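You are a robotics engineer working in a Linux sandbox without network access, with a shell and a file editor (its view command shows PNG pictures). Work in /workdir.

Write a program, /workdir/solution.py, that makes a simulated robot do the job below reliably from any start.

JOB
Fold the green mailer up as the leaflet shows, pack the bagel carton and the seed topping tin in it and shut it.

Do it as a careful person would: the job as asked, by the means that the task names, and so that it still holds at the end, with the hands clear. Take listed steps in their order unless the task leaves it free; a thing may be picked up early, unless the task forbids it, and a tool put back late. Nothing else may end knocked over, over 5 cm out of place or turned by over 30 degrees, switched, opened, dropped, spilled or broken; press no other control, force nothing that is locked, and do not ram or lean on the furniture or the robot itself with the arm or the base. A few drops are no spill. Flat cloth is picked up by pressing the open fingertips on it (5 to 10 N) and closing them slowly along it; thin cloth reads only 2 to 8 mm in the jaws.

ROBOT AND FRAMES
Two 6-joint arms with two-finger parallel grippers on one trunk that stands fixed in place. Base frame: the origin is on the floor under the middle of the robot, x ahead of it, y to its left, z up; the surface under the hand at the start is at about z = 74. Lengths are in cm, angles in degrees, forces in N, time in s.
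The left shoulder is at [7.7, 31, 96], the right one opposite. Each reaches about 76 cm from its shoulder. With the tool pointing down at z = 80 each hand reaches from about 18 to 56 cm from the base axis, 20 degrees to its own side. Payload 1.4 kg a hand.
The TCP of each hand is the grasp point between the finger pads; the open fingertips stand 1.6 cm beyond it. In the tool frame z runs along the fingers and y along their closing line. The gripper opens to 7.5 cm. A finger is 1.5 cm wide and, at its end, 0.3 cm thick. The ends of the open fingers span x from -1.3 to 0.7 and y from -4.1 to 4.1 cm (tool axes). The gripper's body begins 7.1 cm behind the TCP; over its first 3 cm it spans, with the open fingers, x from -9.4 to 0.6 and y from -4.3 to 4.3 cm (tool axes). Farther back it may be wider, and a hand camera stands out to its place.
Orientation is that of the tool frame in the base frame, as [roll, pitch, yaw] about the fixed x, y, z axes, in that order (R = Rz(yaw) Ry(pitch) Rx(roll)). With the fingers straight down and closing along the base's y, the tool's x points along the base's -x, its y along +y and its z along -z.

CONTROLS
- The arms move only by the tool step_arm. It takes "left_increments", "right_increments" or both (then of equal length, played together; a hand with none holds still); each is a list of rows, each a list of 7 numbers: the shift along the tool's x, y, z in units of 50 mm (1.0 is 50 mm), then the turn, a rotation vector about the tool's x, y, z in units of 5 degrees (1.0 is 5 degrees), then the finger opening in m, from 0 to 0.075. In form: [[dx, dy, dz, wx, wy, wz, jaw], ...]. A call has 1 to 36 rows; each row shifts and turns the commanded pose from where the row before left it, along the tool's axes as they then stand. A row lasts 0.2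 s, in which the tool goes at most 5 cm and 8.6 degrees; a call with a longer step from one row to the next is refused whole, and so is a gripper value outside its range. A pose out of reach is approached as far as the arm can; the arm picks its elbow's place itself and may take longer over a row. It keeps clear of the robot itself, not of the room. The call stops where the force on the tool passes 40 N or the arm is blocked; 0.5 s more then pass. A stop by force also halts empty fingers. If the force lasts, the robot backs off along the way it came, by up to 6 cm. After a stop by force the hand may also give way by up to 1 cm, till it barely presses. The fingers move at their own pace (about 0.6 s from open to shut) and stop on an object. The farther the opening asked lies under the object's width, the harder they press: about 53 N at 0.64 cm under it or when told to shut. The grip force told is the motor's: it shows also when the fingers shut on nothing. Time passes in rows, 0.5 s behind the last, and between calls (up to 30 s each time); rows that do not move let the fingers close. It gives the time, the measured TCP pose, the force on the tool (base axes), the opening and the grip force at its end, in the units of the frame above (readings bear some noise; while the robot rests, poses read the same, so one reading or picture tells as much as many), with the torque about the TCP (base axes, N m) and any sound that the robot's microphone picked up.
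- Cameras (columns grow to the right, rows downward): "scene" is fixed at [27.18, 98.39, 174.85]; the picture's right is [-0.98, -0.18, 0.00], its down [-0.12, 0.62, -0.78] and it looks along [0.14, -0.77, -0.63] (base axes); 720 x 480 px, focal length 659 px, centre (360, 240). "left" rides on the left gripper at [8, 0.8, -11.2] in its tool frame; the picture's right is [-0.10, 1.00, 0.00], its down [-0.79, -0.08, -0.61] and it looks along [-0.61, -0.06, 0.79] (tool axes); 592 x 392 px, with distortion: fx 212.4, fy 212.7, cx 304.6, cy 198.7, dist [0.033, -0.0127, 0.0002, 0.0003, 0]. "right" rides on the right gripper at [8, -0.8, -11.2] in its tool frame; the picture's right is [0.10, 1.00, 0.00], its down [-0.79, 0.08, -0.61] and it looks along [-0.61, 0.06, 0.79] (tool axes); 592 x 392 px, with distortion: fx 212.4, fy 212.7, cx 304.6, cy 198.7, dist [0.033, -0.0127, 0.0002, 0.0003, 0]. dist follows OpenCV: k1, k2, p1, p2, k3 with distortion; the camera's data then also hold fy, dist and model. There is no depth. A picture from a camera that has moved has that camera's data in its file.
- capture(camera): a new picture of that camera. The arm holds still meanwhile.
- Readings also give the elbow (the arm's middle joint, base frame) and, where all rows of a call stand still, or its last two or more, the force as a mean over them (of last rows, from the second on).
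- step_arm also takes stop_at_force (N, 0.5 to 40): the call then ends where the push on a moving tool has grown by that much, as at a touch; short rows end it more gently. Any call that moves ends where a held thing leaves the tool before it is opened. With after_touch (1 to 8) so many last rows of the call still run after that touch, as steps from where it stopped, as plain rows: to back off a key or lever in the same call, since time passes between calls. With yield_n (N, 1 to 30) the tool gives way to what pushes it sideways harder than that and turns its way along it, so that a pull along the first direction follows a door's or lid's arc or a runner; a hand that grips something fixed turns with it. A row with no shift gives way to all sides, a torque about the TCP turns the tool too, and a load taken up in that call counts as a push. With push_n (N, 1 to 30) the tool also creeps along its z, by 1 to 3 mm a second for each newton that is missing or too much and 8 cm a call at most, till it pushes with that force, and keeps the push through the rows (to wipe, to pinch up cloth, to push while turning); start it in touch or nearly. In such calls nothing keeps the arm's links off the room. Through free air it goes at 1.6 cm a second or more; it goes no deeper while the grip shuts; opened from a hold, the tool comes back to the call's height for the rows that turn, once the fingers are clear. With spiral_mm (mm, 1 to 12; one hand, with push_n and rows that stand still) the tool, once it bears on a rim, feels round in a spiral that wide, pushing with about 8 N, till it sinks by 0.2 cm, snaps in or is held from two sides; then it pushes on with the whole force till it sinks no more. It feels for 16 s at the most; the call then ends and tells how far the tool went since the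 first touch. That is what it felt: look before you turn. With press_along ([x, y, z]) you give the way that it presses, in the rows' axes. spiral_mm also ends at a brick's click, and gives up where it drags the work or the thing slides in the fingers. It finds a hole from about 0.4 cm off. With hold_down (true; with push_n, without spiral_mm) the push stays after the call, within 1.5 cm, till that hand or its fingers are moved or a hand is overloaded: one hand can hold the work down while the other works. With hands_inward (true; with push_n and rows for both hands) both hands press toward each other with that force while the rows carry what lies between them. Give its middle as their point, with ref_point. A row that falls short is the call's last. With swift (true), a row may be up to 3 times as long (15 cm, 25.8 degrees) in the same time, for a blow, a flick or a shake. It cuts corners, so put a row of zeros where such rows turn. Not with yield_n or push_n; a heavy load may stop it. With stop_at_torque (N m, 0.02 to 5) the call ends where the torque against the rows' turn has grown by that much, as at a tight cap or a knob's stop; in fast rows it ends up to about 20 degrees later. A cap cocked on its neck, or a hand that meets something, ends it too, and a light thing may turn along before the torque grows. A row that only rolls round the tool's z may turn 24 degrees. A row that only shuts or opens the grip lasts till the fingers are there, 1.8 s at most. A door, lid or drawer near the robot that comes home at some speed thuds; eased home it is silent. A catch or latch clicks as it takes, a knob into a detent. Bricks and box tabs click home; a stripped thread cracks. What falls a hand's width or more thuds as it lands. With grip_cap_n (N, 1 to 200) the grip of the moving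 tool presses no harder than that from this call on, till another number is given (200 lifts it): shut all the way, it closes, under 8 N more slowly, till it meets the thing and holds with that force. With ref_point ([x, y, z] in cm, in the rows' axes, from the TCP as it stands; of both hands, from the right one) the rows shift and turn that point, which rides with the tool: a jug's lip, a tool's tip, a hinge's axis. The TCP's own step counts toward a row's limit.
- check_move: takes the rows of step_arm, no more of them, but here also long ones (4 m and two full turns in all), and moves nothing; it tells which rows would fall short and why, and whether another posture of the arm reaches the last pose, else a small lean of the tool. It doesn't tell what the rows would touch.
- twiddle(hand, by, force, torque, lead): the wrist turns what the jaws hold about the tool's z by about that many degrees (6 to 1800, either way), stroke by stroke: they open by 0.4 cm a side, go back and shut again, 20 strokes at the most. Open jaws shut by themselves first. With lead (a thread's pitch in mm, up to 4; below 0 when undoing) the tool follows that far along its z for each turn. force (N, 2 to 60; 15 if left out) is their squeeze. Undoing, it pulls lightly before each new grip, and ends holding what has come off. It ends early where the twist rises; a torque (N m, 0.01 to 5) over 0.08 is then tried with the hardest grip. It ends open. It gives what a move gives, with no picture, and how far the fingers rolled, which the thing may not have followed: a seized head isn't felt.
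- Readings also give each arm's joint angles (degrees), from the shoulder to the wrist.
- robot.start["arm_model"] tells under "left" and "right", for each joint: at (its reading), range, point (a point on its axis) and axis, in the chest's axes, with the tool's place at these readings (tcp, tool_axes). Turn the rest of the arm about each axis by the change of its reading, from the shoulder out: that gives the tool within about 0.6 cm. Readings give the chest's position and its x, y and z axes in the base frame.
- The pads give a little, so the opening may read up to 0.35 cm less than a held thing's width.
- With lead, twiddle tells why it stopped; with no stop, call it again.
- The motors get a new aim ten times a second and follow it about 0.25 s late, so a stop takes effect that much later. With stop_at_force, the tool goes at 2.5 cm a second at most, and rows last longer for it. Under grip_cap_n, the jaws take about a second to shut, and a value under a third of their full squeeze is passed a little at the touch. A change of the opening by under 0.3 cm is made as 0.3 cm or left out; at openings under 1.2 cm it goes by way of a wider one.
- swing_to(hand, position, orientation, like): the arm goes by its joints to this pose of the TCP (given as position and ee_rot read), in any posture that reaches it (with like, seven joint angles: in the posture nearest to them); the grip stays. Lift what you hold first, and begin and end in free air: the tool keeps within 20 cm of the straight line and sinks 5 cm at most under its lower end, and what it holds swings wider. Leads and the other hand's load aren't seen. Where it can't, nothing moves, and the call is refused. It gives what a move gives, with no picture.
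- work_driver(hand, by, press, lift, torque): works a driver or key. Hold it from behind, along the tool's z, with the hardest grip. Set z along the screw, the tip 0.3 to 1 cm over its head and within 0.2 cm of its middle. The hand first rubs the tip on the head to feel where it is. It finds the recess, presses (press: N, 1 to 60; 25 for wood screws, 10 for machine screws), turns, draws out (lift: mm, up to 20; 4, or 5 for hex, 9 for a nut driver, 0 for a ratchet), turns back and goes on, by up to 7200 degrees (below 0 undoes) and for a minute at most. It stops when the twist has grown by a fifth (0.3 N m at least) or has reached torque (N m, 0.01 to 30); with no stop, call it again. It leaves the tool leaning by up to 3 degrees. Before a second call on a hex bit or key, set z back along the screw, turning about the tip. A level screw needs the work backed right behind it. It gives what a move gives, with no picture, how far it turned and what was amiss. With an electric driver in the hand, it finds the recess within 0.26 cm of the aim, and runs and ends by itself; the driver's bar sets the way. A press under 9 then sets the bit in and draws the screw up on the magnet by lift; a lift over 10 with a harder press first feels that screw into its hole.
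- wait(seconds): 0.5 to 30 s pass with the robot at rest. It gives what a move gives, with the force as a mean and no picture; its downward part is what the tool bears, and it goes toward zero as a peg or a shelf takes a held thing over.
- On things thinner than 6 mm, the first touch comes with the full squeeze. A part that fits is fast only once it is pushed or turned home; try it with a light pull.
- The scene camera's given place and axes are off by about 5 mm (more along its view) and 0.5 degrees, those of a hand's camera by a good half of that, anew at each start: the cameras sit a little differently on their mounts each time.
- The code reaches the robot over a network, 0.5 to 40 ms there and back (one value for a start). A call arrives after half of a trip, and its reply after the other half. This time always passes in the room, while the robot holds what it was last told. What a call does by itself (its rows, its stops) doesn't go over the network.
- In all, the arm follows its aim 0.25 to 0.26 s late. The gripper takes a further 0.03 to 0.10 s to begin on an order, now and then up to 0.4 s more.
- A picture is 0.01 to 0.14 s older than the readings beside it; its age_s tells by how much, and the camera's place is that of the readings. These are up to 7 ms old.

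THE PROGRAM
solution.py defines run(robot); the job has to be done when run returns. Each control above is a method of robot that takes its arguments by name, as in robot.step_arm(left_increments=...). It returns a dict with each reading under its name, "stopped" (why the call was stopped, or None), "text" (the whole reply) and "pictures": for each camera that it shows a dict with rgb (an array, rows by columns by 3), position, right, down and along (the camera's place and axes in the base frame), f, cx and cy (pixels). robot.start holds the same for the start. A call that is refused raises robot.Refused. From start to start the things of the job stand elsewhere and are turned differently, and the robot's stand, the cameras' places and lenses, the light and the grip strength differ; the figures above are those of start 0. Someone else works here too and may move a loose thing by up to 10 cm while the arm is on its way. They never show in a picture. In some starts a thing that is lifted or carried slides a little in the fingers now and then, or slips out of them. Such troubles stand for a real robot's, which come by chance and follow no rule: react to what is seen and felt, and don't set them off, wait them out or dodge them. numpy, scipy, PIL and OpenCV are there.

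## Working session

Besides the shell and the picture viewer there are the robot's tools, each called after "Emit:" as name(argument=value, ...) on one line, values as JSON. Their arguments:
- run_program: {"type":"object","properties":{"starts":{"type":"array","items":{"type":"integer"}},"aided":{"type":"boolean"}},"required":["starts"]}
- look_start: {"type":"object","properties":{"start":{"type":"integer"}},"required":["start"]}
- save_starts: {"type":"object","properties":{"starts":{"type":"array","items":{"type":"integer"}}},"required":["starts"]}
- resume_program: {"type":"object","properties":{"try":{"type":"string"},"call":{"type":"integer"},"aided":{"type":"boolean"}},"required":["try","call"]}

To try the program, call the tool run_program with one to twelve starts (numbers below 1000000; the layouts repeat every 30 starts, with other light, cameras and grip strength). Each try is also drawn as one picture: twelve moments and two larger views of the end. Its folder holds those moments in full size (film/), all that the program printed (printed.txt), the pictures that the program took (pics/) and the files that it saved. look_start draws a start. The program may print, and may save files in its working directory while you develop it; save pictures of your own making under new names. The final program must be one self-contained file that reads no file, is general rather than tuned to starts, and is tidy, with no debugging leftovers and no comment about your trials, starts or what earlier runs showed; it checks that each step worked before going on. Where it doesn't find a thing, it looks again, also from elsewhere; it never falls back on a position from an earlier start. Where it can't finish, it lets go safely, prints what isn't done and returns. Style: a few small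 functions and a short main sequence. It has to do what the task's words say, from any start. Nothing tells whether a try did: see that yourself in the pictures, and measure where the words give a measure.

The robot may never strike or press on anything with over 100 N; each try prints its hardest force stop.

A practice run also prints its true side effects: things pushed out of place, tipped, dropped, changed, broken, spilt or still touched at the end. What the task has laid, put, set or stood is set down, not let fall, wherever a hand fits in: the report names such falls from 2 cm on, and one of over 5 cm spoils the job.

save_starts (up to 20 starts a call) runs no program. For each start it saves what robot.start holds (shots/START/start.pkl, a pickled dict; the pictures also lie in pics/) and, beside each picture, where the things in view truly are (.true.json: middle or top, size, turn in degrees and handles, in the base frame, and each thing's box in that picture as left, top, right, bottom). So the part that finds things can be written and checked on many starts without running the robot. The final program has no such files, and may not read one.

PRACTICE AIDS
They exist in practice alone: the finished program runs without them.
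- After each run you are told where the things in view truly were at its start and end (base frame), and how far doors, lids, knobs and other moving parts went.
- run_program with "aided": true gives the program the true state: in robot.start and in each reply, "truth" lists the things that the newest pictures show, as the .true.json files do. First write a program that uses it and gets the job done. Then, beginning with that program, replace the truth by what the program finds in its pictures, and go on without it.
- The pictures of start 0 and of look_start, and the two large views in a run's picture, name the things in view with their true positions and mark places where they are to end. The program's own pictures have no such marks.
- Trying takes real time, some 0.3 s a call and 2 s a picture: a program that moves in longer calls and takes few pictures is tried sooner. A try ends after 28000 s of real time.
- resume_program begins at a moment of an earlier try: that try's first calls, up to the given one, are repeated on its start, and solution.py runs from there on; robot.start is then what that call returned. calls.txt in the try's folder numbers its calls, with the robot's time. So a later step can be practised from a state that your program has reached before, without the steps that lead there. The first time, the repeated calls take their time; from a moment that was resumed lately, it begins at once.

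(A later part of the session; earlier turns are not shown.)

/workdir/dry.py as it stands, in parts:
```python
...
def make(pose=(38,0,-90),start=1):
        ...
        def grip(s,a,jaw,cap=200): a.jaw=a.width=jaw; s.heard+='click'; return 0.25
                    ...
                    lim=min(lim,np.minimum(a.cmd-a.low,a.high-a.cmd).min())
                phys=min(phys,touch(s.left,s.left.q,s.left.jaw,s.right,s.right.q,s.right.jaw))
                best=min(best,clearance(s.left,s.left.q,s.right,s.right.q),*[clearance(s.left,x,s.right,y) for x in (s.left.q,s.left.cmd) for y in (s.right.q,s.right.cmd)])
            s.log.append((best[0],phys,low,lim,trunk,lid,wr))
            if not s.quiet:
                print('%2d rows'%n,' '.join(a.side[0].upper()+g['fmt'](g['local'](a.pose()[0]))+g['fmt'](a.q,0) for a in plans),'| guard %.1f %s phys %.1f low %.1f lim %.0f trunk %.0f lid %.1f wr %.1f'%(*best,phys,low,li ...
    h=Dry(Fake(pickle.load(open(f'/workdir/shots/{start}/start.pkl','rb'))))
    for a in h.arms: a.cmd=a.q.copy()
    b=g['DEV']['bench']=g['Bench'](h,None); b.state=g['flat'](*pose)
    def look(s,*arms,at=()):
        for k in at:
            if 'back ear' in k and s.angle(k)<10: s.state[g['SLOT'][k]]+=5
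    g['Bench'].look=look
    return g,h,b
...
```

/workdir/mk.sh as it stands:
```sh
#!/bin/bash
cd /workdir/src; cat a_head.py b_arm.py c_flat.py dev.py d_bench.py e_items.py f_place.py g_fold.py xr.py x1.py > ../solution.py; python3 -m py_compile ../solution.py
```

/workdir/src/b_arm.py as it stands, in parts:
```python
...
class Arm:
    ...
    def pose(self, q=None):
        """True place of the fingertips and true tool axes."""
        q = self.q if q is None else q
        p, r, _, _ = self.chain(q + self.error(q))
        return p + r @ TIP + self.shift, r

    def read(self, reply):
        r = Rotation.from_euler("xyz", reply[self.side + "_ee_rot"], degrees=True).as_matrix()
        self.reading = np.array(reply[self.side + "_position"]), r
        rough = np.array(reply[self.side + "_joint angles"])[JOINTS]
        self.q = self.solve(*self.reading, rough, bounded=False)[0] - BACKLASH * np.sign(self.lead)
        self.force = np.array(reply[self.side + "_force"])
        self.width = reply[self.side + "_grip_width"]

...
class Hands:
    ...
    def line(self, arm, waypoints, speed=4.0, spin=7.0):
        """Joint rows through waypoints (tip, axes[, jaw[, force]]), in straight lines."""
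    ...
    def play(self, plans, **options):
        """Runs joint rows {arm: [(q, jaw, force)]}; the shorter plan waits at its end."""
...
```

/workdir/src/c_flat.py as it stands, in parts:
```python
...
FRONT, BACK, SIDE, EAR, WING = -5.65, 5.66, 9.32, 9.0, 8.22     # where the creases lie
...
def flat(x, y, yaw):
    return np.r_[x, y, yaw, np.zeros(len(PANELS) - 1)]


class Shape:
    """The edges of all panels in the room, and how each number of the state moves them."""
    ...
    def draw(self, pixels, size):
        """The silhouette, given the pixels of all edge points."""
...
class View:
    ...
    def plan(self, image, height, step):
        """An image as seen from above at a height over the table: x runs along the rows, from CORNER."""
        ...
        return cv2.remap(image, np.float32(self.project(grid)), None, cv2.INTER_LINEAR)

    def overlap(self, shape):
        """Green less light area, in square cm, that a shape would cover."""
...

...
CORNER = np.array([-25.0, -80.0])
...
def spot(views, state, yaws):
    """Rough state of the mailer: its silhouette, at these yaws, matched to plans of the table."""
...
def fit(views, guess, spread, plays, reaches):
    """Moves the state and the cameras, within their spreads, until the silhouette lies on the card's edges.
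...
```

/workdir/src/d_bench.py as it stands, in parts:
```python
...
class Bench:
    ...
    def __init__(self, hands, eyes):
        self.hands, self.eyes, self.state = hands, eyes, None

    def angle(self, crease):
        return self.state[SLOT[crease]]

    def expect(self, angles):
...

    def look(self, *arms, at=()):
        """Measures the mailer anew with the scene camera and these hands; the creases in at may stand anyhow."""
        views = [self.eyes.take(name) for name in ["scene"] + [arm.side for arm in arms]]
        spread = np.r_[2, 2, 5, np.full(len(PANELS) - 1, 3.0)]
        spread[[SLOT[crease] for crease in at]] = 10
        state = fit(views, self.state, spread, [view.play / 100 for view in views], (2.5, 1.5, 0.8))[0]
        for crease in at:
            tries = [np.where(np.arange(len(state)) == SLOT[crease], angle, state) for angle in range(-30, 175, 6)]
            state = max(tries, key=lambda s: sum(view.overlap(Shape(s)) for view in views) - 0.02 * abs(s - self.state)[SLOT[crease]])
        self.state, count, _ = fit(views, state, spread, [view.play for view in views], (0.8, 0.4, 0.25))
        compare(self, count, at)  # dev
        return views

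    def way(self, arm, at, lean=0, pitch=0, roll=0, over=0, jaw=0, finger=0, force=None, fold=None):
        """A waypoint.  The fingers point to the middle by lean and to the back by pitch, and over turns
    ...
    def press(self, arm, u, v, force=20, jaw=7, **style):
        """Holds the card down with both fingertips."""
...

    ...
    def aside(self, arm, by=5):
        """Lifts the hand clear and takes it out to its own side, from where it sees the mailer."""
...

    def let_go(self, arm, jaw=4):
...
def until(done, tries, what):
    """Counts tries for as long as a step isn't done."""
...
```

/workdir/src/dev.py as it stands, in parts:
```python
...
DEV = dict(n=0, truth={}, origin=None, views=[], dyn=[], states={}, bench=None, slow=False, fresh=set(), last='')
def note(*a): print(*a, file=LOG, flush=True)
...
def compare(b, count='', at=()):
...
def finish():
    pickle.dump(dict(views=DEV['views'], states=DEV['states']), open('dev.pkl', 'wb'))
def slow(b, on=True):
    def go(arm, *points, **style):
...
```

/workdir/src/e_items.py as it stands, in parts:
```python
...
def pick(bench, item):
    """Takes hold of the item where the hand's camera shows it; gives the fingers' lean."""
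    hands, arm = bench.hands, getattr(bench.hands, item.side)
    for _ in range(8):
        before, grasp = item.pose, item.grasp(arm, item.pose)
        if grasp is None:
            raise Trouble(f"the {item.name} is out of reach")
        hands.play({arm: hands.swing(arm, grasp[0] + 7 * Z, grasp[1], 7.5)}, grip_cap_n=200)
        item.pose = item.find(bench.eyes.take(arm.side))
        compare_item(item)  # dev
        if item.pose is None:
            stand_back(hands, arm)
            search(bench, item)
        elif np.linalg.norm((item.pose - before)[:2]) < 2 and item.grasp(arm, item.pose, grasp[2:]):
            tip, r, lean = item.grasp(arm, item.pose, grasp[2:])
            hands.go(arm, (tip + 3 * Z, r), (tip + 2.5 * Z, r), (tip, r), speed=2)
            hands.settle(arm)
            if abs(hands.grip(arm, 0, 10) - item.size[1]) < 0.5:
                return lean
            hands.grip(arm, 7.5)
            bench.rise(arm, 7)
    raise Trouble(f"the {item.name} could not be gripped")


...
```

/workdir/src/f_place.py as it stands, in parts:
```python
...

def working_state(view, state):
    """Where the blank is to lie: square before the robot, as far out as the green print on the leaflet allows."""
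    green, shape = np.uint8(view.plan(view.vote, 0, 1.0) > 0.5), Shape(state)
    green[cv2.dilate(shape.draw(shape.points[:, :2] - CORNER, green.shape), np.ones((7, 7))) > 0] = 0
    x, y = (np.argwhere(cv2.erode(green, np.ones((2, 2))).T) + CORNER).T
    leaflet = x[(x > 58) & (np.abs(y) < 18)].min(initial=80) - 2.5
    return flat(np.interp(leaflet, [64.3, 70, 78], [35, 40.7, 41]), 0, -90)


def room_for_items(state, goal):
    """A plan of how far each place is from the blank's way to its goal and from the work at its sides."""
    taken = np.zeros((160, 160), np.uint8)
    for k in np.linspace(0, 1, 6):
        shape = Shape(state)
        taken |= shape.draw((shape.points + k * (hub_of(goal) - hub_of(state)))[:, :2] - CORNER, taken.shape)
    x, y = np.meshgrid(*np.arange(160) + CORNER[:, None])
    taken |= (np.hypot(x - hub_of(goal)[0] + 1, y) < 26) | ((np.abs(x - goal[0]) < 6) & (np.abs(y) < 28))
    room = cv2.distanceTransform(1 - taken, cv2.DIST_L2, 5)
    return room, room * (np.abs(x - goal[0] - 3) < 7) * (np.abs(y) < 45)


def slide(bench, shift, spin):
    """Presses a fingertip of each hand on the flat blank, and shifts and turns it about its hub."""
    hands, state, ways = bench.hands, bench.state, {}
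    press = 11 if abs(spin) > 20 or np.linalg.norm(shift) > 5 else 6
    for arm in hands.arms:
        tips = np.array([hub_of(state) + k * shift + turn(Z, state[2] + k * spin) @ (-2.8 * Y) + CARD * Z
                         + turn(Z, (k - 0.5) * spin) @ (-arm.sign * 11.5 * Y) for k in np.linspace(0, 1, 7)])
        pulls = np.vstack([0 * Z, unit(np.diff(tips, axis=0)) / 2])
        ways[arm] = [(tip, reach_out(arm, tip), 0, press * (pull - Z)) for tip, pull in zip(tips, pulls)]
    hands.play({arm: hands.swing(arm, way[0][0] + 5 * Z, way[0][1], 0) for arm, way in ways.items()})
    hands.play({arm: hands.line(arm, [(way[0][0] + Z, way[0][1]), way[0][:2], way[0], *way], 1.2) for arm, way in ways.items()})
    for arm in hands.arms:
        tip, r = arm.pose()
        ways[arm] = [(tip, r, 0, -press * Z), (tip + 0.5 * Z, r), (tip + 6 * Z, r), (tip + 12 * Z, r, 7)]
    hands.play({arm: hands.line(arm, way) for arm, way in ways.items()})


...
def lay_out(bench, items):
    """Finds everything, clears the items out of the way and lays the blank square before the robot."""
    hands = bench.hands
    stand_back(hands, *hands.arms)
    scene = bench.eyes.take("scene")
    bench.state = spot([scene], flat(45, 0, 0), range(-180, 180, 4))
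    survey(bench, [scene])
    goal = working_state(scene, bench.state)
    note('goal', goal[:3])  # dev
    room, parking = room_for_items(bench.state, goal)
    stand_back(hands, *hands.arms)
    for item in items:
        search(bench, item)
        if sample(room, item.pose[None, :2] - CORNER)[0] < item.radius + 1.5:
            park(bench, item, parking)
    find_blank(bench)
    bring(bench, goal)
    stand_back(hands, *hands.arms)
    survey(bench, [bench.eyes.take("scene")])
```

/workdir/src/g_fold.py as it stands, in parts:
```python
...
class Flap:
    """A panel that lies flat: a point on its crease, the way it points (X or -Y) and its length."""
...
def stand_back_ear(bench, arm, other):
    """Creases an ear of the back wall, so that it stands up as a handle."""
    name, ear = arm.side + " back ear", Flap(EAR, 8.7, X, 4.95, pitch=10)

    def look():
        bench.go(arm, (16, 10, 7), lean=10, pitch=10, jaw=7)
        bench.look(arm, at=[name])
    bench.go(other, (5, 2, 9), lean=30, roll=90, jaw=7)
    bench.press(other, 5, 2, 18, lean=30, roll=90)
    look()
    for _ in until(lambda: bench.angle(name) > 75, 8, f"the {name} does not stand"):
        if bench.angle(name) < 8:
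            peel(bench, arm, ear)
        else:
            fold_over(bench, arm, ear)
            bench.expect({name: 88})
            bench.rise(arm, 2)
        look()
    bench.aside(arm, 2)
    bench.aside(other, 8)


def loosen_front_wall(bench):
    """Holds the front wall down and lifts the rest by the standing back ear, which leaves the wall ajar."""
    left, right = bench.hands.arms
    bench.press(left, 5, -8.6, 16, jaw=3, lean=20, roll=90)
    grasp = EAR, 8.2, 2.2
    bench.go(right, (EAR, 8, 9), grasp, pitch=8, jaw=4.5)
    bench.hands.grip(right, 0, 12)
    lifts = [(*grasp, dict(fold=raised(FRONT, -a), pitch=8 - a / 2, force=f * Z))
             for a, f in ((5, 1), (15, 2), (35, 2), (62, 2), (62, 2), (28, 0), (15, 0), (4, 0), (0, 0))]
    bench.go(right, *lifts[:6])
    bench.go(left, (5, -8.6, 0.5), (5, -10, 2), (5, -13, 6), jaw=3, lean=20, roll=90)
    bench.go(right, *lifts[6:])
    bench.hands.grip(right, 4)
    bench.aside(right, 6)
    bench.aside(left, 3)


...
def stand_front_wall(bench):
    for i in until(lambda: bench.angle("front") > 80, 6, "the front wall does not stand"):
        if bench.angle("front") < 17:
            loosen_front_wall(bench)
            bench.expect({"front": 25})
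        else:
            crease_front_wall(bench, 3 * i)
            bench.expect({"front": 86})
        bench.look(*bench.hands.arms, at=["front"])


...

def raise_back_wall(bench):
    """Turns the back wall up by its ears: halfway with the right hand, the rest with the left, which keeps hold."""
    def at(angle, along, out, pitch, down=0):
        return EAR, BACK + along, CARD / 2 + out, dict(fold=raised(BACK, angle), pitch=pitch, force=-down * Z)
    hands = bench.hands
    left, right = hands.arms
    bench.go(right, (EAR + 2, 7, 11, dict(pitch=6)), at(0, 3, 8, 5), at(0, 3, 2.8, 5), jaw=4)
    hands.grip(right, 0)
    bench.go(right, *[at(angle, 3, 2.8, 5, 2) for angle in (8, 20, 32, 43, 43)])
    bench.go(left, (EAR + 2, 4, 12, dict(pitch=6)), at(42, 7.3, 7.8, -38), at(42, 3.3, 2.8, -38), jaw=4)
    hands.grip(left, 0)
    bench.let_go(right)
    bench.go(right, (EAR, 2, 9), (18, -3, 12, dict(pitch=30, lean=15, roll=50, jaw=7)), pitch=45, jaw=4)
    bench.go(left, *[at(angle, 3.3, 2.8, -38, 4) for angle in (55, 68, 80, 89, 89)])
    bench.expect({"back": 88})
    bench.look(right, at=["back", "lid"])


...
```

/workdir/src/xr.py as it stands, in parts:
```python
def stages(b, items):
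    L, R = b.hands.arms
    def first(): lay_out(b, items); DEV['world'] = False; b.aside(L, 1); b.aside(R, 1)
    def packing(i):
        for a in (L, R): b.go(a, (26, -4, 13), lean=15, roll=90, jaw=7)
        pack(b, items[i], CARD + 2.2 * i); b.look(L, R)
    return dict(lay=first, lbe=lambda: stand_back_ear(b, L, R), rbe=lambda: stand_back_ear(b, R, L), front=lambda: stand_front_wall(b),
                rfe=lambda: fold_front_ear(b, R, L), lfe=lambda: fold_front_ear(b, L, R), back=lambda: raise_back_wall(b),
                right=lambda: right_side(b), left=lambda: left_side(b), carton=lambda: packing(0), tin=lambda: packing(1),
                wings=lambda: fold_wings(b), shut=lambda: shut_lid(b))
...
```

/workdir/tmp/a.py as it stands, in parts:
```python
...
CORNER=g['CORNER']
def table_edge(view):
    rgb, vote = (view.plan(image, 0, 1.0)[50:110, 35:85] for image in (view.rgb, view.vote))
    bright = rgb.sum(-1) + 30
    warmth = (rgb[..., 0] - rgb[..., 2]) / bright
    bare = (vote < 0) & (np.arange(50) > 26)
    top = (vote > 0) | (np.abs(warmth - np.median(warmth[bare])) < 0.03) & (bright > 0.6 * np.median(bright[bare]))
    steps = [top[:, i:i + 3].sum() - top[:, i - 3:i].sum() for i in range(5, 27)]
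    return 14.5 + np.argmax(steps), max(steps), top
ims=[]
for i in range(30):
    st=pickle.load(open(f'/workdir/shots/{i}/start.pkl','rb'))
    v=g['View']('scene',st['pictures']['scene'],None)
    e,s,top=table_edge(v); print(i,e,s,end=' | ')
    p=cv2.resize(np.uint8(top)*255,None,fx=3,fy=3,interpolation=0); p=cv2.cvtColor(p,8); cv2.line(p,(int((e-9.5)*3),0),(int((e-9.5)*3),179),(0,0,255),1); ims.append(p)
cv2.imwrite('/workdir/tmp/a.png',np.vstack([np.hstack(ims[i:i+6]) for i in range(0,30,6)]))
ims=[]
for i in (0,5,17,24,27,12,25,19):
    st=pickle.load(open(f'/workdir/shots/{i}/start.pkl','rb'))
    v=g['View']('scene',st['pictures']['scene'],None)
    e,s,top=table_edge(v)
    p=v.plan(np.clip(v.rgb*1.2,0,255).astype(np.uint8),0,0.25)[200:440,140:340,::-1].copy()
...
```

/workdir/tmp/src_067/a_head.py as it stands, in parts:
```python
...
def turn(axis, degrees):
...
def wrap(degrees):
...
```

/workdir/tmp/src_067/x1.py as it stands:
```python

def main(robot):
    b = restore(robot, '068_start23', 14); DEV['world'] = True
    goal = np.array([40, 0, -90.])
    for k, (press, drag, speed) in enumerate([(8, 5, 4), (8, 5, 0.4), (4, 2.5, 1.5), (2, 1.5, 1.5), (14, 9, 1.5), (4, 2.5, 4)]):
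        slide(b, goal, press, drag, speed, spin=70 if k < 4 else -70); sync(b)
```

View /workdir/tmp/a.png

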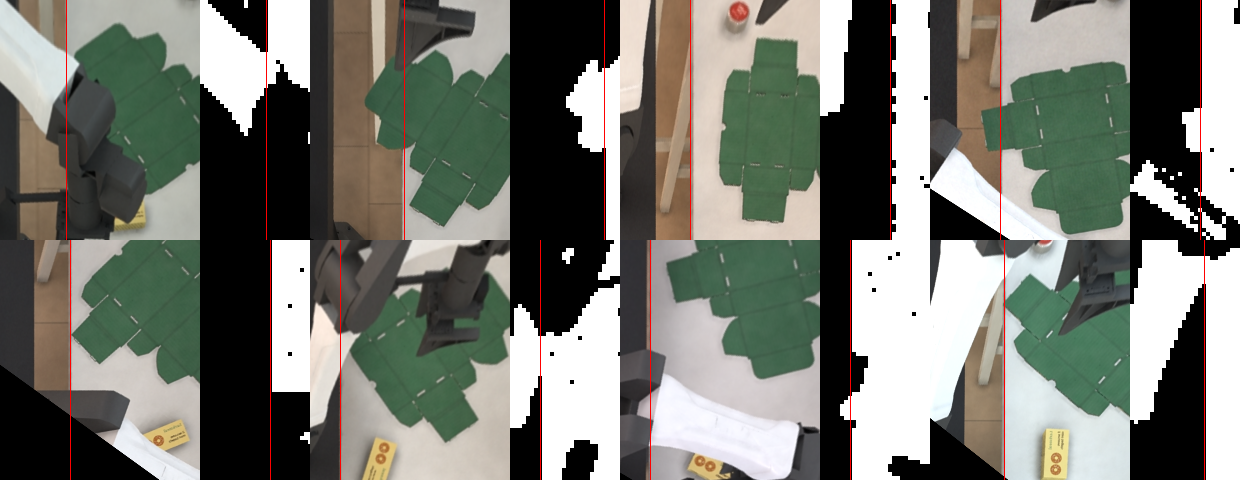

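```bash
cd /workdir && python3 - <<'E'
p='src/f_place.py'; s=open(p).read()
old=s[s.index('def working_state'):s.index('def room_for_items')]
new='''def table_edge(view):
    """How far ahead the table begins: the step to its colour, or the card's, in a plan."""
    rgb, vote = (view.plan(image, 0, 1.0)[50:110, 35:85] for image in (view.rgb, view.vote))
    bright = rgb.sum(-1) + 30
    warmth, bare = (rgb[..., 0] - rgb[..., 2]) / bright, (vote < 0) & (np.arange(50) > 26)
    top = (vote > 0) | (np.abs(warmth - np.median(warmth[bare])) < 0.03) & (bright > 0.6 * np.median(bright[bare]))
    return CORNER[0] + 39.5 + np.argmax([top[:, i:i + 3].sum() - top[:, i - 3:i].sum() for i in range(5, 27)])


def working_state(view, state):
    """Where the blank is to lie: square before the robot, between the table's edge and the leaflet's green print."""
    green, shape = np.uint8(view.plan(view.vote, 0, 1.0) > 0.5), Shape(state)
    green[cv2.dilate(shape.draw(shape.points[:, :2] - CORNER, green.shape), np.ones((7, 7))) > 0] = 0
    x, y = (np.argwhere(cv2.erode(green, np.ones((2, 2))).T) + CORNER).T
    leaflet = x[(x > 58) & (np.abs(y) < 18)].min(initial=90)
    note('edge', table_edge(view), 'leaflet', leaflet)  # dev
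    return flat(max(table_edge(view) + 10.3, np.clip(leaflet - 31.8, 35, 38.5)), 0, -90)


'''
s=s.replace(old,new)
s=s.replace("    goal = working_state(scene, bench.state)\n","    goal = bench.home = working_state(scene, bench.state)\n")
open(p,'w').write(s)

p='src/d_bench.py'; s=open(p).read()
s=s.replace("self.hands, self.eyes, self.state = hands, eyes, None","self.hands, self.eyes, self.state, self.home = hands, eyes, None, None")
old=s[s.index("        state = fit(views, self.state, spread, [view.play / 100"):s.index("        for crease in at:")]
new='''        DEV.setdefault('looks', []).append((DEV['n'], len(views), self.state.copy(), at))  # dev
        guesses = self.state, spot(views[:1], self.state, self.state[2] + np.arange(-24, 25, 4))
        fits = [fit(views, guess, spread, [view.play / 100 for view in views], (2.5, 1.5, 0.8))[0] for guess in guesses]
        scores = [sum(view.overlap(Shape(state)) for view in views) for state in fits]
        state = fits[int(scores[1] > scores[0] + 30)]
'''
s=s.replace(old,new)
open(p,'w').write(s)

p='src/dev.py'; s=open(p).read()
s=s.replace("states=DEV['states']),","states=DEV['states'], looks=DEV.get('looks')),")
open(p,'w').write(s)

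p='src/e_items.py'; s=open(p).read()
s=s.replace("            if abs(hands.grip(arm, 0, 10) - item.size[1]) < 0.5:","            if arm.pose()[0][2] < tip[2] + 0.45 and abs(hands.grip(arm, 0, 10) - item.size[1]) < 0.5:")
open(p,'w').write(s)

p='src/g_fold.py'; s=open(p).read()
s=s.replace("bench.press(left, 5, -8.6, 16,","bench.press(left, 5, -8, 17,").replace("(5, -8.6, 0.5), (5, -10, 2)","(5, -8.3, 0.5), (5, -10, 2)")
s=s.replace('''    grasp = EAR, 8.2, 2.2
    bench.go(right, (EAR, 8, 9), grasp, pitch=8, jaw=4.5)''','''    grasp, pitch = (EAR, 8.2, 2.2), np.interp(bench.state[0], [40, 45], [8, 20])
    bench.go(right, (EAR, 7.5, 9), grasp, pitch=pitch, jaw=4.5)''').replace("pitch=8 - a / 2","pitch=pitch - a / 2")
s=s.replace('''def raise_back_wall(bench):''','''def square_up(bench):
    """Slides the mailer by its front wall back to where the hands reach all of it."""
    right, goal = bench.hands.right, np.array([min(bench.home[0], 39.8), 0, -90])
    for _ in until(lambda: np.all(np.abs(wrap(bench.state[:3] - goal)) < [0.9, 1.5, 3]), 4, "the mailer does not slide"):
        hold, style = (3, FRONT, 3.8), dict(lean=10, roll=90, fold=(np.array([0, FRONT, 0]), turn(X, 88 - bench.angle("front"))))
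        bench.go(right, (*hold[:2], 10), hold, jaw=4, **style)
        bench.hands.grip(right, 0)
        bench.state[:3] = goal
        bench.go(right, hold, hold, speed=1.5, **style)
        bench.let_go(right)
        bench.aside(right, 6)
        bench.look(*bench.hands.arms)


def raise_back_wall(bench):''')
open(p,'w').write(s)
p='src/xr.py'; s=open(p).read()
s=s.replace("back=lambda: raise_back_wall(b),","square=lambda: square_up(b), back=lambda: raise_back_wall(b),")
open(p,'w').write(s)
s=open('dry.py').read()
s=s.replace("b.state=g['flat'](*pose)\n","b.state=g['flat'](*pose); b.home=b.state.copy()\n")
open('dry.py','w').write(s)
E
./mk.sh && python3 dry.py none 44.8,1,-87 44.8,-1,-93 2>&1 | cut -c1-150 | head -40
```

```text
POSE 44.8,1,-87
  lbe    guard 5.8 phys 2.5 low 3.4 lim 19 trunk 20.2 lid -12.7 wr -3.5
MISS right 0.5 at [53.97 -7.74 76.83] q [ 26.95  82.37  13.49  75.82 101.3   22.42]
MISS right 0.4 at [54.01 -8.49 77.49] q [ 26.24  81.62  13.49  76.83 101.23  21.75]
MISS right 0.8 at [ 54.09 -10.06  77.78] q [20.67 85.6   4.19 81.42 88.91 18.28]
MISS right 1.7 at [ 55.62 -14.45  81.  ] q [13.86 83.85  4.   85.17 82.73 12.31]
Traceback (most recent call last):
  File "/workdir/dry.py", line 82, in <module>
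    h.log.clear(); h.quiet=name not in show; f()
                                             ~^^
  File "sol", line 1278, in <lambda>
  File "sol", line 1008, in stand_back_ear
  File "sol", line 989, in fold_over
  File "sol", line 683, in go
  File "sol", line 679, in rows
  File "sol", line 181, in line
Trouble: a place is out of reach
```

```bash
cd /workdir && python3 - <<'E'
p='src/g_fold.py'; s=open(p).read()
s=s.replace("bench.press(left, 5, -8, 17, jaw=3, lean=20, roll=90)","bench.press(left, 5, -7.1, 22, jaw=1, lean=20, roll=90)").replace("(5, -8.3, 0.5), (5, -10, 2), (5, -13, 6), jaw=3,","(5, -7.8, 0.5), (5, -10, 2), (5, -13, 6), jaw=1,")
s=s.replace("np.interp(bench.state[0], [40, 45], [8, 20])","8 + bench.stretch()")
s=s.replace("Flap(EAR, 8.7, X, 4.95, pitch=10)","Flap(EAR, 8.7, X, 4.95, pitch=10 + bench.stretch())")
s=s.replace("bench.go(arm, (16, 10, 7), lean=10, pitch=10, jaw=7)","bench.go(arm, (16, 10, 7), lean=10, pitch=ear.style[\"pitch\"], jaw=7)")
open(p,'w').write(s)
p='src/d_bench.py'; s=open(p).read()
s=s.replace('''    def look(self,''','''    def stretch(self):
        """The pitch to add at the back of a mailer that lies far off."""
        return 2.5 * max(self.state[0] - 40, 0)

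    def look(self,''')
open(p,'w').write(s)
p='src/f_place.py'; s=open(p).read()
s=s.replace("table_edge(view) + 10.3","table_edge(view) + 9.8")
open(p,'w').write(s)
E
./mk.sh && python3 dry.py none 44.3,1,-87 44.3,-1,-93 35,0,-90 2>&1 | cut -c1-150 | grep -v -E "^  (wings|shut|left|right|back)" | head -40
```

```text
POSE 44.3,1,-87
  lbe    guard 4.4 phys 2.5 low 3.1 lim 39 trunk 19.5 lid -11.0 wr -3.6
  rbe    guard 4.3 phys 2.5 low 3.1 lim 41 trunk 19.6 lid -11.0 wr -3.8
  front  guard 3.9 phys 1.5 low 3.9 lim 34 trunk 6.3 lid -9.6 wr -3.1
  rfe    guard 3.8 phys 1.9 low 5.7 lim 39 trunk 15.2 lid 2.5 wr 2.4
  lfe    guard 3.8 phys 1.9 low 5.7 lim 45 trunk 13.4 lid 2.5 wr 2.3
  square guard 7.6 phys 5.8 low 8.2 lim 34 trunk 15.9 lid 1.4 wr 1.2
POSE 44.3,-1,-93
  lbe    guard 4.4 phys 2.5 low 3.1 lim 41 trunk 18.9 lid -11.0 wr -3.7
  rbe    guard 4.3 phys 2.5 low 3.1 lim 40 trunk 19.6 lid -11.0 wr -3.6
  front  guard 3.8 phys 1.5 low 3.9 lim 26 trunk 6.3 lid -9.6 wr -2.9
  rfe    guard 3.8 phys 1.9 low 5.7 lim 45 trunk 13.4 lid 2.5 wr 2.5
  lfe    guard 3.8 phys 1.9 low 5.7 lim 39 trunk 15.2 lid 2.5 wr 2.2
  square guard 7.3 phys 5.4 low 8.2 lim 36 trunk 15.9 lid 1.4 wr 1.7
POSE 35,0,-90
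  lbe    guard 5.5 phys 2.5 low 3.4 lim 39 trunk 10.9 lid -12.7 wr -3.9
  rbe    guard 5.4 phys 2.5 low 3.4 lim 39 trunk 10.9 lid -12.7 wr -4.0
  front  guard 3.9 phys 1.4 low 3.9 lim 34 trunk -2.2 lid -11.2 wr -3.2
  rfe    guard 3.8 phys 1.9 low 5.7 lim 29 trunk 3.8 lid 2.5 wr 2.6
  lfe    guard 3.8 phys 1.9 low 5.7 lim 29 trunk 3.8 lid 2.5 wr 2.4
Traceback (most recent call last):
  File "/workdir/dry.py", line 83, in <module>
    print('  %-6s guard %.1f phys %.1f low %.1f lim %.0f trunk %.1f lid %.1f wr %.1f'%(name,*np.min(h.log,0)))
                                                                                             ~~~~~~^^^^^^^^^
ValueError: zero-size array to reduction operation minimum which has no identity
```

```bash
cd /workdir && sed -i 's/return 2.5 \* max(self.state\[0\] - 40, 0)/return 1.8 * max(self.state[0] - 40, 0)/' src/d_bench.py && sed -i 's/np.min(h.log,0)/np.min(h.log or [[99]*7],0)/' dry.py && ./mk.sh && python3 dry.py none 44.3,1,-87 2>&1 | cut -c1-150 | head -5
cat > sum.sh <<'E'
#!/bin/bash
# summary of the last N runs
for d in $(ls -d /workdir/runs/* | sort | tail -${1:-1}); do echo "== $(basename $d)"; grep -E "${2:-STAGE|SEE|TROUBLE|MISS|edge|in tray|stopped|force}" $d/log.txt | awk '/^STAGE/{printf "%s%s%s ", (n?"\n":""), $2, ":"$3; n=1; next} {sub(/^ +/,""); sub(/^SEE /,""); printf "\n   %s", substr($0,1,150)} END{print ""}'; done
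E
chmod +x sum.sh
```

```text
POSE 44.3,1,-87
  lbe    guard 4.7 phys 2.5 low 3.2 lim 38 trunk 19.6 lid -11.5 wr -3.6
  rbe    guard 4.6 phys 2.5 low 3.2 lim 34 trunk 19.6 lid -11.5 wr -3.8
  front  guard 3.9 phys 1.5 low 3.9 lim 29 trunk 6.3 lid -10.0 wr -3.1
  rfe    guard 3.8 phys 1.9 low 5.7 lim 39 trunk 15.2 lid 2.5 wr 2.4
```

Emit:
run_program(starts=[1,20,25], aided=true)

```text
start 1: the program ran to its end; ended at 278 s after 216 calls; force stops 0; side effects: none; picture: runs/071_start1/film.png
truly, at the start (base frame, cm): green mailer middle [37.5, -7.0, 74.1], turned -91.0 degrees; bagel carton middle [49.2, 28.5, 75.1], turned 33.0 degrees; green mailer inside top [37.9, -7.0, 74.3], turned -91.0 degrees; seed topping tin middle [47.7, -26.5, 74.8], turned -11.0 degrees; green mailer right inner wall middle [37.3, -26.4, 74.1], turned to 0.0 degrees (shut 90.0, open 0.0); green mailer right wall top middle [37.3, -23.0, 74.1], turned to 0.0 degrees (shut 90.0, open 0.0); green mailer right front ear middle [28.7, -18.4, 74.1], turned to -0.0 degrees (shut 90.0, open 0.0); green mailer left inner wall middle [37.7, 12.4, 74.1], turned to 0.0 degrees (shut 90.0, open 0.0); green mailer right outer wall middle [37.3, -19.5, 74.1], turned to -0.0 degrees (shut 90.0, open 0.0); green mailer left wall top middle [37.7, 9.0, 74.1], turned to 0.0 degrees (shut 90.0, open 0.0); green mailer right back ear middle [46.0, -18.6, 74.1], turned to 0.0 degrees (shut 90.0, open 0.0)
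truly, at the end (base frame, cm): green mailer middle [38.6, 0.8, 74.2], turned -93.0 degrees; bagel carton middle [47.7, 37.0, 75.1], turned 1.0 degrees; green mailer inside top [39.0, 0.8, 74.3], turned -93.0 degrees; seed topping tin middle [48.3, -33.8, 74.8], turned -20.0 degrees; green mailer left inner wall middle [39.7, 20.2, 74.2], turned to -0.0 degrees (shut 90.0, open 0.0); green mailer right inner wall middle [37.5, -18.5, 74.2], turned to -0.0 degrees (shut 90.0, open 0.0); green mailer left wall top middle [39.5, 16.8, 74.2], turned to 0.1 degrees (shut 90.0, open 0.0); green mailer right wall top middle [37.7, -15.1, 74.2], turned to 0.1 degrees (shut 90.0, open 0.0); green mailer left front ear middle [35.2, 10.0, 77.6], turned to 90.8 degrees (shut 90.0, open 0.0); green mailer right front ear middle [34.2, -7.9, 77.6], turned to 90.5 degrees (shut 90.0, open 0.0); green mailer left outer wall middle [39.3, 13.3, 74.2], turned to -0.0 degrees (shut 90.0, open 0.0); green mailer right outer wall middle [37.9, -11.6, 74.2], turned to -0.0 degrees (shut 90.0, open 0.0); green mailer left back ear middle [47.8, 9.7, 76.6], turned to 82.2 degrees (shut 90.0, open 0.0); green mailer right back ear middle [46.8, -8.8, 76.7], turned to 85.9 degrees (shut 90.0, open 0.0); green mailer front wall middle [32.3, 1.2, 77.2], turned to 77.2 degrees (shut 90.0, open 0.0); green mailer left lid wing middle [56.6, 10.4, 74.2], turned to 0.0 degrees (shut 90.0, open 0.0)
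truly, parts that move: green mailer right inner wall turns from 90 (shut) to 0 (open) degrees: 0 at the start, 0 to 0 on the way, -0 at the end; green mailer right wall top turns from 90 (shut) to 0 (open) degrees: 0 at the start, 0 to 0.1 on the way, 0.1 at the end; green mailer right front ear turns from 90 (shut) to 0 (open) degrees: -0 at the start, -63.1 to 172 on the way, 90.5 at the end; green mailer left inner wall turns from 90 (shut) to 0 (open) degrees: 0 at the start, 0 to 0 on the way, -0 at the end; green mailer right outer wall turns from 90 (shut) to 0 (open) degrees: -0 at the start, -0 to 0.5 on the way, -0 at the end; green mailer left wall top turns from 90 (shut) to 0 (open) degrees: 0 at the start, 0 to 0.1 on the way, 0.1 at the end; green mailer right back ear turns from 90 (shut) to 0 (open) degrees: 0 at the start, 0 to 167.5 on the way, 85.9 at the end; green mailer front wall turns from 90 (shut) to 0 (open) degrees: 0 at the start, 0 to 156.8 on the way, 77.2 at the end

start 20: the program ran to its end; ended at 243 s after 175 calls; force stops 0; side effects: none; picture: runs/071_start20/film.png
truly, at the start (base frame, cm): green mailer middle [46.4, -5.0, 74.1], turned -85.0 degrees; bagel carton middle [51.9, 32.2, 75.1], turned -96.0 degrees; green mailer inside top [46.8, -4.9, 74.3], turned -85.0 degrees; seed topping tin middle [65.1, -36.6, 74.8], turned -48.0 degrees; green mailer right inner wall middle [48.2, -24.3, 74.1], turned to 0.0 degrees (shut 90.0, open 0.0); green mailer right wall top middle [47.9, -20.9, 74.1], turned to 0.0 degrees (shut 90.0, open 0.0); green mailer right front ear middle [38.8, -17.2, 74.1], turned to -0.0 degrees (shut 90.0, open 0.0); green mailer left inner wall middle [44.5,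 14.3, 74.1], turned to 0.0 degrees (shut 90.0, open 0.0)
truly, at the end (base frame, cm): green mailer middle [44.6, 1.5, 74.2], turned -83.0 degrees; bagel carton middle [52.0, 37.1, 75.1], turned 1.0 degrees; green mailer inside top [45.0, 1.5, 74.3], turned -83.0 degrees; seed topping tin middle [65.1, -36.6, 74.8], turned -48.0 degrees; green mailer right inner wall middle [47.0, -17.8, 74.2], turned to -0.0 degrees (shut 90.0, open 0.0); green mailer right wall top middle [46.6, -14.4, 74.2], turned to 0.2 degrees (shut 90.0, open 0.0); green mailer left inner wall middle [42.2, 20.7, 74.2], turned to -0.0 degrees (shut 90.0, open 0.0); green mailer right front ear middle [42.3, -7.9, 77.4], turned to 90.4 degrees (shut 90.0, open 0.0); green mailer left wall top middle [42.6, 17.3, 74.2], turned to 0.1 degrees (shut 90.0, open 0.0); green mailer left front ear middle [40.1, 9.9, 77.4], turned to 90.5 degrees (shut 90.0, open 0.0); green mailer right outer wall middle [46.2, -10.9, 74.2], turned to 0.0 degrees (shut 90.0, open 0.0); green mailer left outer wall middle [43.0, 13.9, 74.2], turned to 0.0 degrees (shut 90.0, open 0.0); green mailer right back ear middle [54.4, -6.6, 76.6], turned to 85.8 degrees (shut 90.0, open 0.0); green mailer left back ear middle [52.0, 11.6, 76.7], turned to 86.3 degrees (shut 90.0, open 0.0); green mailer front wall middle [38.7, 0.7, 77.3], turned to 84.8 degrees (shut 90.0, open 0.0); green mailer right lid wing middle [63.3, -6.8, 74.2], turned to -0.0 degrees (shut 90.0, open 0.0)
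truly, parts that move: green mailer right inner wall turns from 90 (shut) to 0 (open) degrees: 0 at the start, 0 to 0 on the way, -0 at the end; green mailer right wall top turns from 90 (shut) to 0 (open) degrees: 0 at the start, 0 to 0.2 on the way, 0.2 at the end; green mailer right front ear turns from 90 (shut) to 0 (open) degrees: -0 at the start, -55.5 to 172 on the way, 90.4 at the end; green mailer left inner wall turns from 90 (shut) to 0 (open) degrees: 0 at the start, 0 to 0 on the way, -0 at the end; green mailer right outer wall turns from 90 (shut) to 0 (open) degrees: -0 at the start, -0 to 0.3 on the way, 0 at the end; green mailer left wall top turns from 90 (shut) to 0 (open) degrees: 0 at the start, 0 to 0.2 on the way, 0.1 at the end; green mailer left front ear turns from 90 (shut) to 0 (open) degrees: -0 at the start, -55.5 to 172 on the way, 90.5 at the end; green mailer left outer wall turns from 90 (shut) to 0 (open) degrees: -0 at the start, -0 to 2.5 on the way, 0 at the end

start 25: the program ran to its end; ended at 56 s after 44 calls; force stops 1, the hardest at 40 N; side effects: none; picture: runs/071_start25/film.png
truly, at the start (base frame, cm): green mailer middle [44.5, -23.5, 74.1], turned -14.0 degrees; bagel carton middle [33.4, 28.3, 75.1], turned -153.0 degrees; green mailer inside top [44.6, -23.1, 74.3], turned -14.0 degrees; seed topping tin middle [35.7, -54.3, 74.8], turned -74.0 degrees; green mailer left front ear middle [31.2, -29.1, 74.1], turned to -0.0 degrees (shut 90.0, open 0.0); green mailer front wall middle [42.3, -32.0, 74.1], turned to 0.0 degrees (shut 90.0, open 0.0); green mailer left outer wall middle [32.3, -20.4, 74.1], turned to -0.0 degrees (shut 90.0, open 0.0); green mailer left wall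 top middle [29.0, -19.6, 74.1], turned to 0.0 degrees (shut 90.0, open 0.0); green mailer right front ear middle [53.5, -34.7, 74.1], turned to -0.0 degrees (shut 90.0, open 0.0); green mailer left inner wall middle [25.6, -18.7, 74.1], turned to 0.0 degrees (shut 90.0, open 0.0); green mailer right outer wall middle [56.6, -26.5, 74.1], turned to -0.0 degrees (shut 90.0, open 0.0); green mailer left back ear middle [35.4, -12.3, 74.1], turned to 0.0 degrees (shut 90.0, open 0.0); green mailer back wall middle [46.6, -14.9, 74.1], turned to -0.0 degrees (shut 90.0, open 0.0); green mailer right wall top middle [60.0, -27.4, 74.1], turned to 0.0 degrees (shut 90.0, open 0.0); green mailer right inner wall middle [63.3, -28.2, 74.1], turned to 0.0 degrees (shut 90.0, open 0.0); green mailer right back ear middle [57.7, -17.9, 74.1], turned to 0.0 degrees (shut 90.0, open 0.0)
truly, at the end (base frame, cm): green mailer middle [36.9, -5.5, 74.2], turned -22.0 degrees; bagel carton middle [32.8, 38.1, 75.1], turned -180.0 degrees; green mailer inside top [37.1, -5.1, 74.3], turned -22.0 degrees; seed topping tin middle [35.7, -54.3, 74.8], turned -74.0 degrees; green mailer left back ear middle [29.6, 6.9, 74.1], turned to 0.0 degrees (shut 90.0, open 0.0); green mailer right front ear middle [44.3, -17.9, 74.2], turned to 0.3 degrees (shut 90.0, open 0.0); green mailer right outer wall middle [48.5, -10.2, 74.2], turned to -0.0 degrees (shut 90.0, open 0.0); green mailer right wall top middle [51.7, -11.5, 74.2], turned to 0.1 degrees (shut 90.0, open 0.0); green mailer left outer wall middle [25.3, -0.8, 74.2], turned to 0.0 degrees (shut 90.0, open 0.0); green mailer left lid wing middle [33.8, 14.7, 74.2], turned to 0.2 degrees (shut 90.0, open 0.0); green mailer left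 wall top middle [22.1, 0.5, 74.2], turned to 0.0 degrees (shut 90.0, open 0.0); green mailer back wall middle [40.3, 2.7, 74.1], turned to -0.0 degrees (shut 90.0, open 0.0); green mailer right inner wall middle [54.9, -12.8, 74.2], turned to 0.1 degrees (shut 90.0, open 0.0); green mailer front wall middle [33.6, -13.6, 74.2], turned to 0.0 degrees (shut 90.0, open 0.0); green mailer left inner wall middle [18.9, 1.8, 74.2], turned to 0.0 degrees (shut 90.0, open 0.0); green mailer right back ear middle [50.8, -1.8, 74.2], turned to 0.1 degrees (shut 90.0, open 0.0)
truly, parts that move: green mailer left front ear turns from 90 (shut) to 0 (open) degrees: -0 at the start, -0 to 0.2 on the way, 0.2 at the end; green mailer front wall turns from 90 (shut) to 0 (open) degrees: 0 at the start, 0 to 0 on the way, 0 at the end; green mailer left outer wall turns from 90 (shut) to 0 (open) degrees: -0 at the start, -0 to -0 on the way, 0 at the end; green mailer left wall top turns from 90 (shut) to 0 (open) degrees: 0 at the start, 0 to 0 on the way, 0 at the end; green mailer right front ear turns from 90 (shut) to 0 (open) degrees: -0 at the start, -0 to 0.3 on the way, 0.3 at the end; green mailer left inner wall turns from 90 (shut) to 0 (open) degrees: 0 at the start, 0 to 0 on the way, 0 at the end; green mailer right outer wall turns from 90 (shut) to 0 (open) degrees: -0 at the start, -0 to -0 on the way, -0 at the end; green mailer left back ear turns from 90 (shut) to 0 (open) degrees: 0 at the start, 0 to 0.2 on the way, 0 at the end
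```

```bash
cd /workdir && ./sum.sh 3 | grep -v -E "lbe=[-0-9]{1,2}/[0-9]{1,2} $|rbe=[-0-9]{1,2}/[0-9]{1,2} $" | cut -c1-140; tail -5 runs/071_start25/log.txt | cut -c1-330
```

```text
== 071_start1
lay:0 
   (37.3 -7.2 -91.1) err (-0.15 -0.23 -0.10)   
   edge 22.5 leaflet 73.0
   (37.4 -7.0 -90.9) err (-0.13 -0.02 0.13)   
   (38.9 1.2 -88.6) err (-0.18 -0.18 -0.63)   
   (39.0 1.2 -88.3) err (-0.07 -0.19 -0.33)   
lbe:65 
rbe:85 
front:110 
   (39.7 0.7 -91.9) err (-0.06 -0.17 0.13) 648 front=25/25 
   (39.7 0.8 -91.8) err (-0.01 -0.13 0.20) 624 front=78/76 lfe=1/-12 
   (39.7 0.8 -91.8) err (0.01 -0.13 0.17) 615 front=83/85 lfe=-0/-29 
rfe:146 
   (39.7 1.0 -89.7) err (-0.07 -0.12 0.33) 438 lfe=-1/-29 
   (39.9 1.1 -88.8) err (0.05 -0.10 0.17) 620 front=107/85 lfe=-2/-29 rfe=96/91 
lfe:161 
   (40.1 0.9 -90.8) err (-0.05 -0.18 0.15) 409 front=106/85 lfe=-2/-29 rfe=96/91 
   (40.2 0.9 -91.5) err (0.01 -0.12 -0.54) 651 front=108/85 lfe=90/91 rfe=96/91 
square:176 
   (38.7 0.7 -93.1) err (-0.09 -0.18 -0.15) 599 front=110/78 rfe=96/90 
   (38.6 0.7 -93.2) err (-0.03 -0.13 -0.25) 590 front=112/77 rfe=96/90 
   MISS right 0.3 at [36.82 -2.23 83.13] q [ 35.78  61.3   45.09  86.    68.46 -49.26]
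   (38.6 0.7 -93.3) err (-0.04 -0.10 -0.26) 585 front=113/77 rfe=96/90 
   MISS right 0.9 at [37.04 -2.22 83.03] q [ 35.33  63.74  41.09  86.    67.67 -49.86]
   (38.6 0.7 -93.3) err (-0.05 -0.12 -0.27) 586 front=114/77 rfe=96/90 
   TROUBLE the mailer does not slide
== 071_start20
lay:0 
   (46.3 -5.0 -84.5) err (-0.10 0.04 0.48)   
   edge 32.5 leaflet 85.0
   (46.3 -5.0 -84.6) err (-0.08 0.01 0.45)   
   (41.1 0.9 -91.9) err (-0.06 0.03 0.06)   
   (42.9 -0.4 -90.0) err (-0.04 0.05 -0.00)   
   (42.8 -0.3 -90.0) err (-0.06 0.08 -0.02)   
lbe:58 
rbe:83 
front:109 
   (44.2 1.5 -82.5) err (-0.04 0.05 0.46) 658 front=27/26 
   (44.1 1.5 -82.4) err (-0.00 0.08 0.55) 552 front=77/76 lfe=1/-10 rfe=1/-10 
   (44.0 1.5 -82.4) err (-0.06 0.12 -0.45) 560 front=129/84 lfe=-4/-26 rfe=0/-26 
rfe:145 
   (44.2 1.8 -79.8) err (-0.03 0.07 0.16) 409 front=129/85 lfe=-5/-26 rfe=-1/-26 
   (44.2 1.9 -79.4) err (-0.06 0.06 -0.35) 593 front=131/84 lfe=-5/-26 rfe=90/90 
lfe:160 
   (44.4 1.7 -81.7) err (-0.13 0.08 0.31) 378 front=131/85 lfe=-5/-26 
   (44.6 1.5 -82.7) err (-0.04 0.03 0.28) 654 front=132/85 lfe=90/90 
square:175 
   TROUBLE a place is out of reach
== 071_start25
lay:0 
   (44.5 -23.7 -14.1) err (-0.01 -0.15 -0.12)   
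   edge 17.5 leaflet 67.0
   (44.5 -23.6 -14.1) err (-0.00 -0.14 -0.10)   
   (40.4 -15.5 -20.8) err (0.07 -0.12 0.15)   
   (36.9 -5.6 -22.2) err (0.04 -0.15 -0.24)   
   44  L(30.4 5.3 74.5) e(-11.5 -4.7 0.2) F(1 0 -0) j0.0 R(44.5 -13.2 74.3) e(16.6 -4.9 0.0) F(0 -0 1) j0.0  stopped in row 7 (right hand): 
   TROUBLE an arm was stopped
39  L(37.2 10.3 86.0) e(-0.1 0.2 -0.3) F(1 -1 -2) j7.0 R(36.2 -12.5 86.1) e(-0.0 -0.0 -0.1) F(0 -1 -3) j7.0 M(36.9 -5.5 -22)  
  SEE (36.9 -5.6 -22.2) err (0.04 -0.15 -0.24)   
43  L(30.5 5.4 78.9) e(-0.2 0.0 -0.4) F(0 1 1) j0.0 R(44.6 -12.9 79.4) e(-0.1 0.1 0.1) F(-8 -3 1) j0.0   
44  L(30.4 5.3 74.5) e(-11.5 -4.7 0.2) F(1 0 -0) j0.0 R(44.5 -13.2 74.3) e(16.6 -4.9 0.0) F(0 -0 1) j0.0  stopped in row 7 (right hand): the force on the tool passed its limit at 40 N (the readings are from after the stop); the commanded pose is now the measured one 
TROUBLE an arm was stopped
```

```bash
cd /workdir && python3 - <<'E'
p='src/d_bench.py'; s=open(p).read()
s=s.replace("for angle in range(-30, 175, 6)]","for angle in range(-30, 121, 6)]")
s=s.replace("""        compare(self, count, at)  # dev
""","""        self.expect({wall: min(self.angle(wall), 88) for wall in ("front", "back")})
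        compare(self, count, at)  # dev
""")
open(p,'w').write(s)
p='src/g_fold.py'; s=open(p).read()
s=s.replace("""hold, style = (3, FRONT, 3.8), dict(lean=10, roll=90, fold=(np.array([0, FRONT, 0]), turn(X, 88 - bench.angle("front"))))""","""hold, style = (3, FRONT - 0.6, 3.8), dict(lean=15, pitch=5, roll=90)""")
s=s.replace("""bench.angle("front") > 80, 6""","""bench.angle("front") > 72, 6""")
s=s.replace("""            bench.expect({"front": 86})""","""            bench.expect({"front": 80, "left front ear": -12, "right front ear": -12})""")
s=s.replace("bench.press(left, 5, -7.1, 22, jaw=1,","bench.press(left, 5, -7.8, 20, jaw=2.4,").replace("(5, -7.8, 0.5), (5, -10, 2), (5, -13, 6), jaw=1,","(5, -8.2, 0.5), (5, -10, 2), (5, -13, 6), jaw=2.4,")
open(p,'w').write(s)
p='src/f_place.py'; s=open(p).read()
s=s.replace("""    hands.play({arm: hands.line(arm, [(way[0][0] + Z, way[0][1]), way[0][:2], way[0], *way], 1.2) for arm, way in ways.items()})
""","""    hands.play({arm: hands.line(arm, touch_down(*way[0][:2], press) + way, 1.2) for arm, way in ways.items()})
""")
s=s.replace('''def slide(bench''','''def touch_down(tip, r, force):
    return [(tip + Z, r), (tip, r), *[(tip, r, 0, -k * force * Z) for k in (0, 0.3, 0.6, 1)]]


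def slide(bench''')
s=s.replace("table_edge(view) + 9.8","table_edge(view) + 10")
open(p,'w').write(s)
E
echo "FROM, UNTIL, SLOW = None, 'shut', ()" > src/x1.py; ./mk.sh
```

```text
(no output)
```

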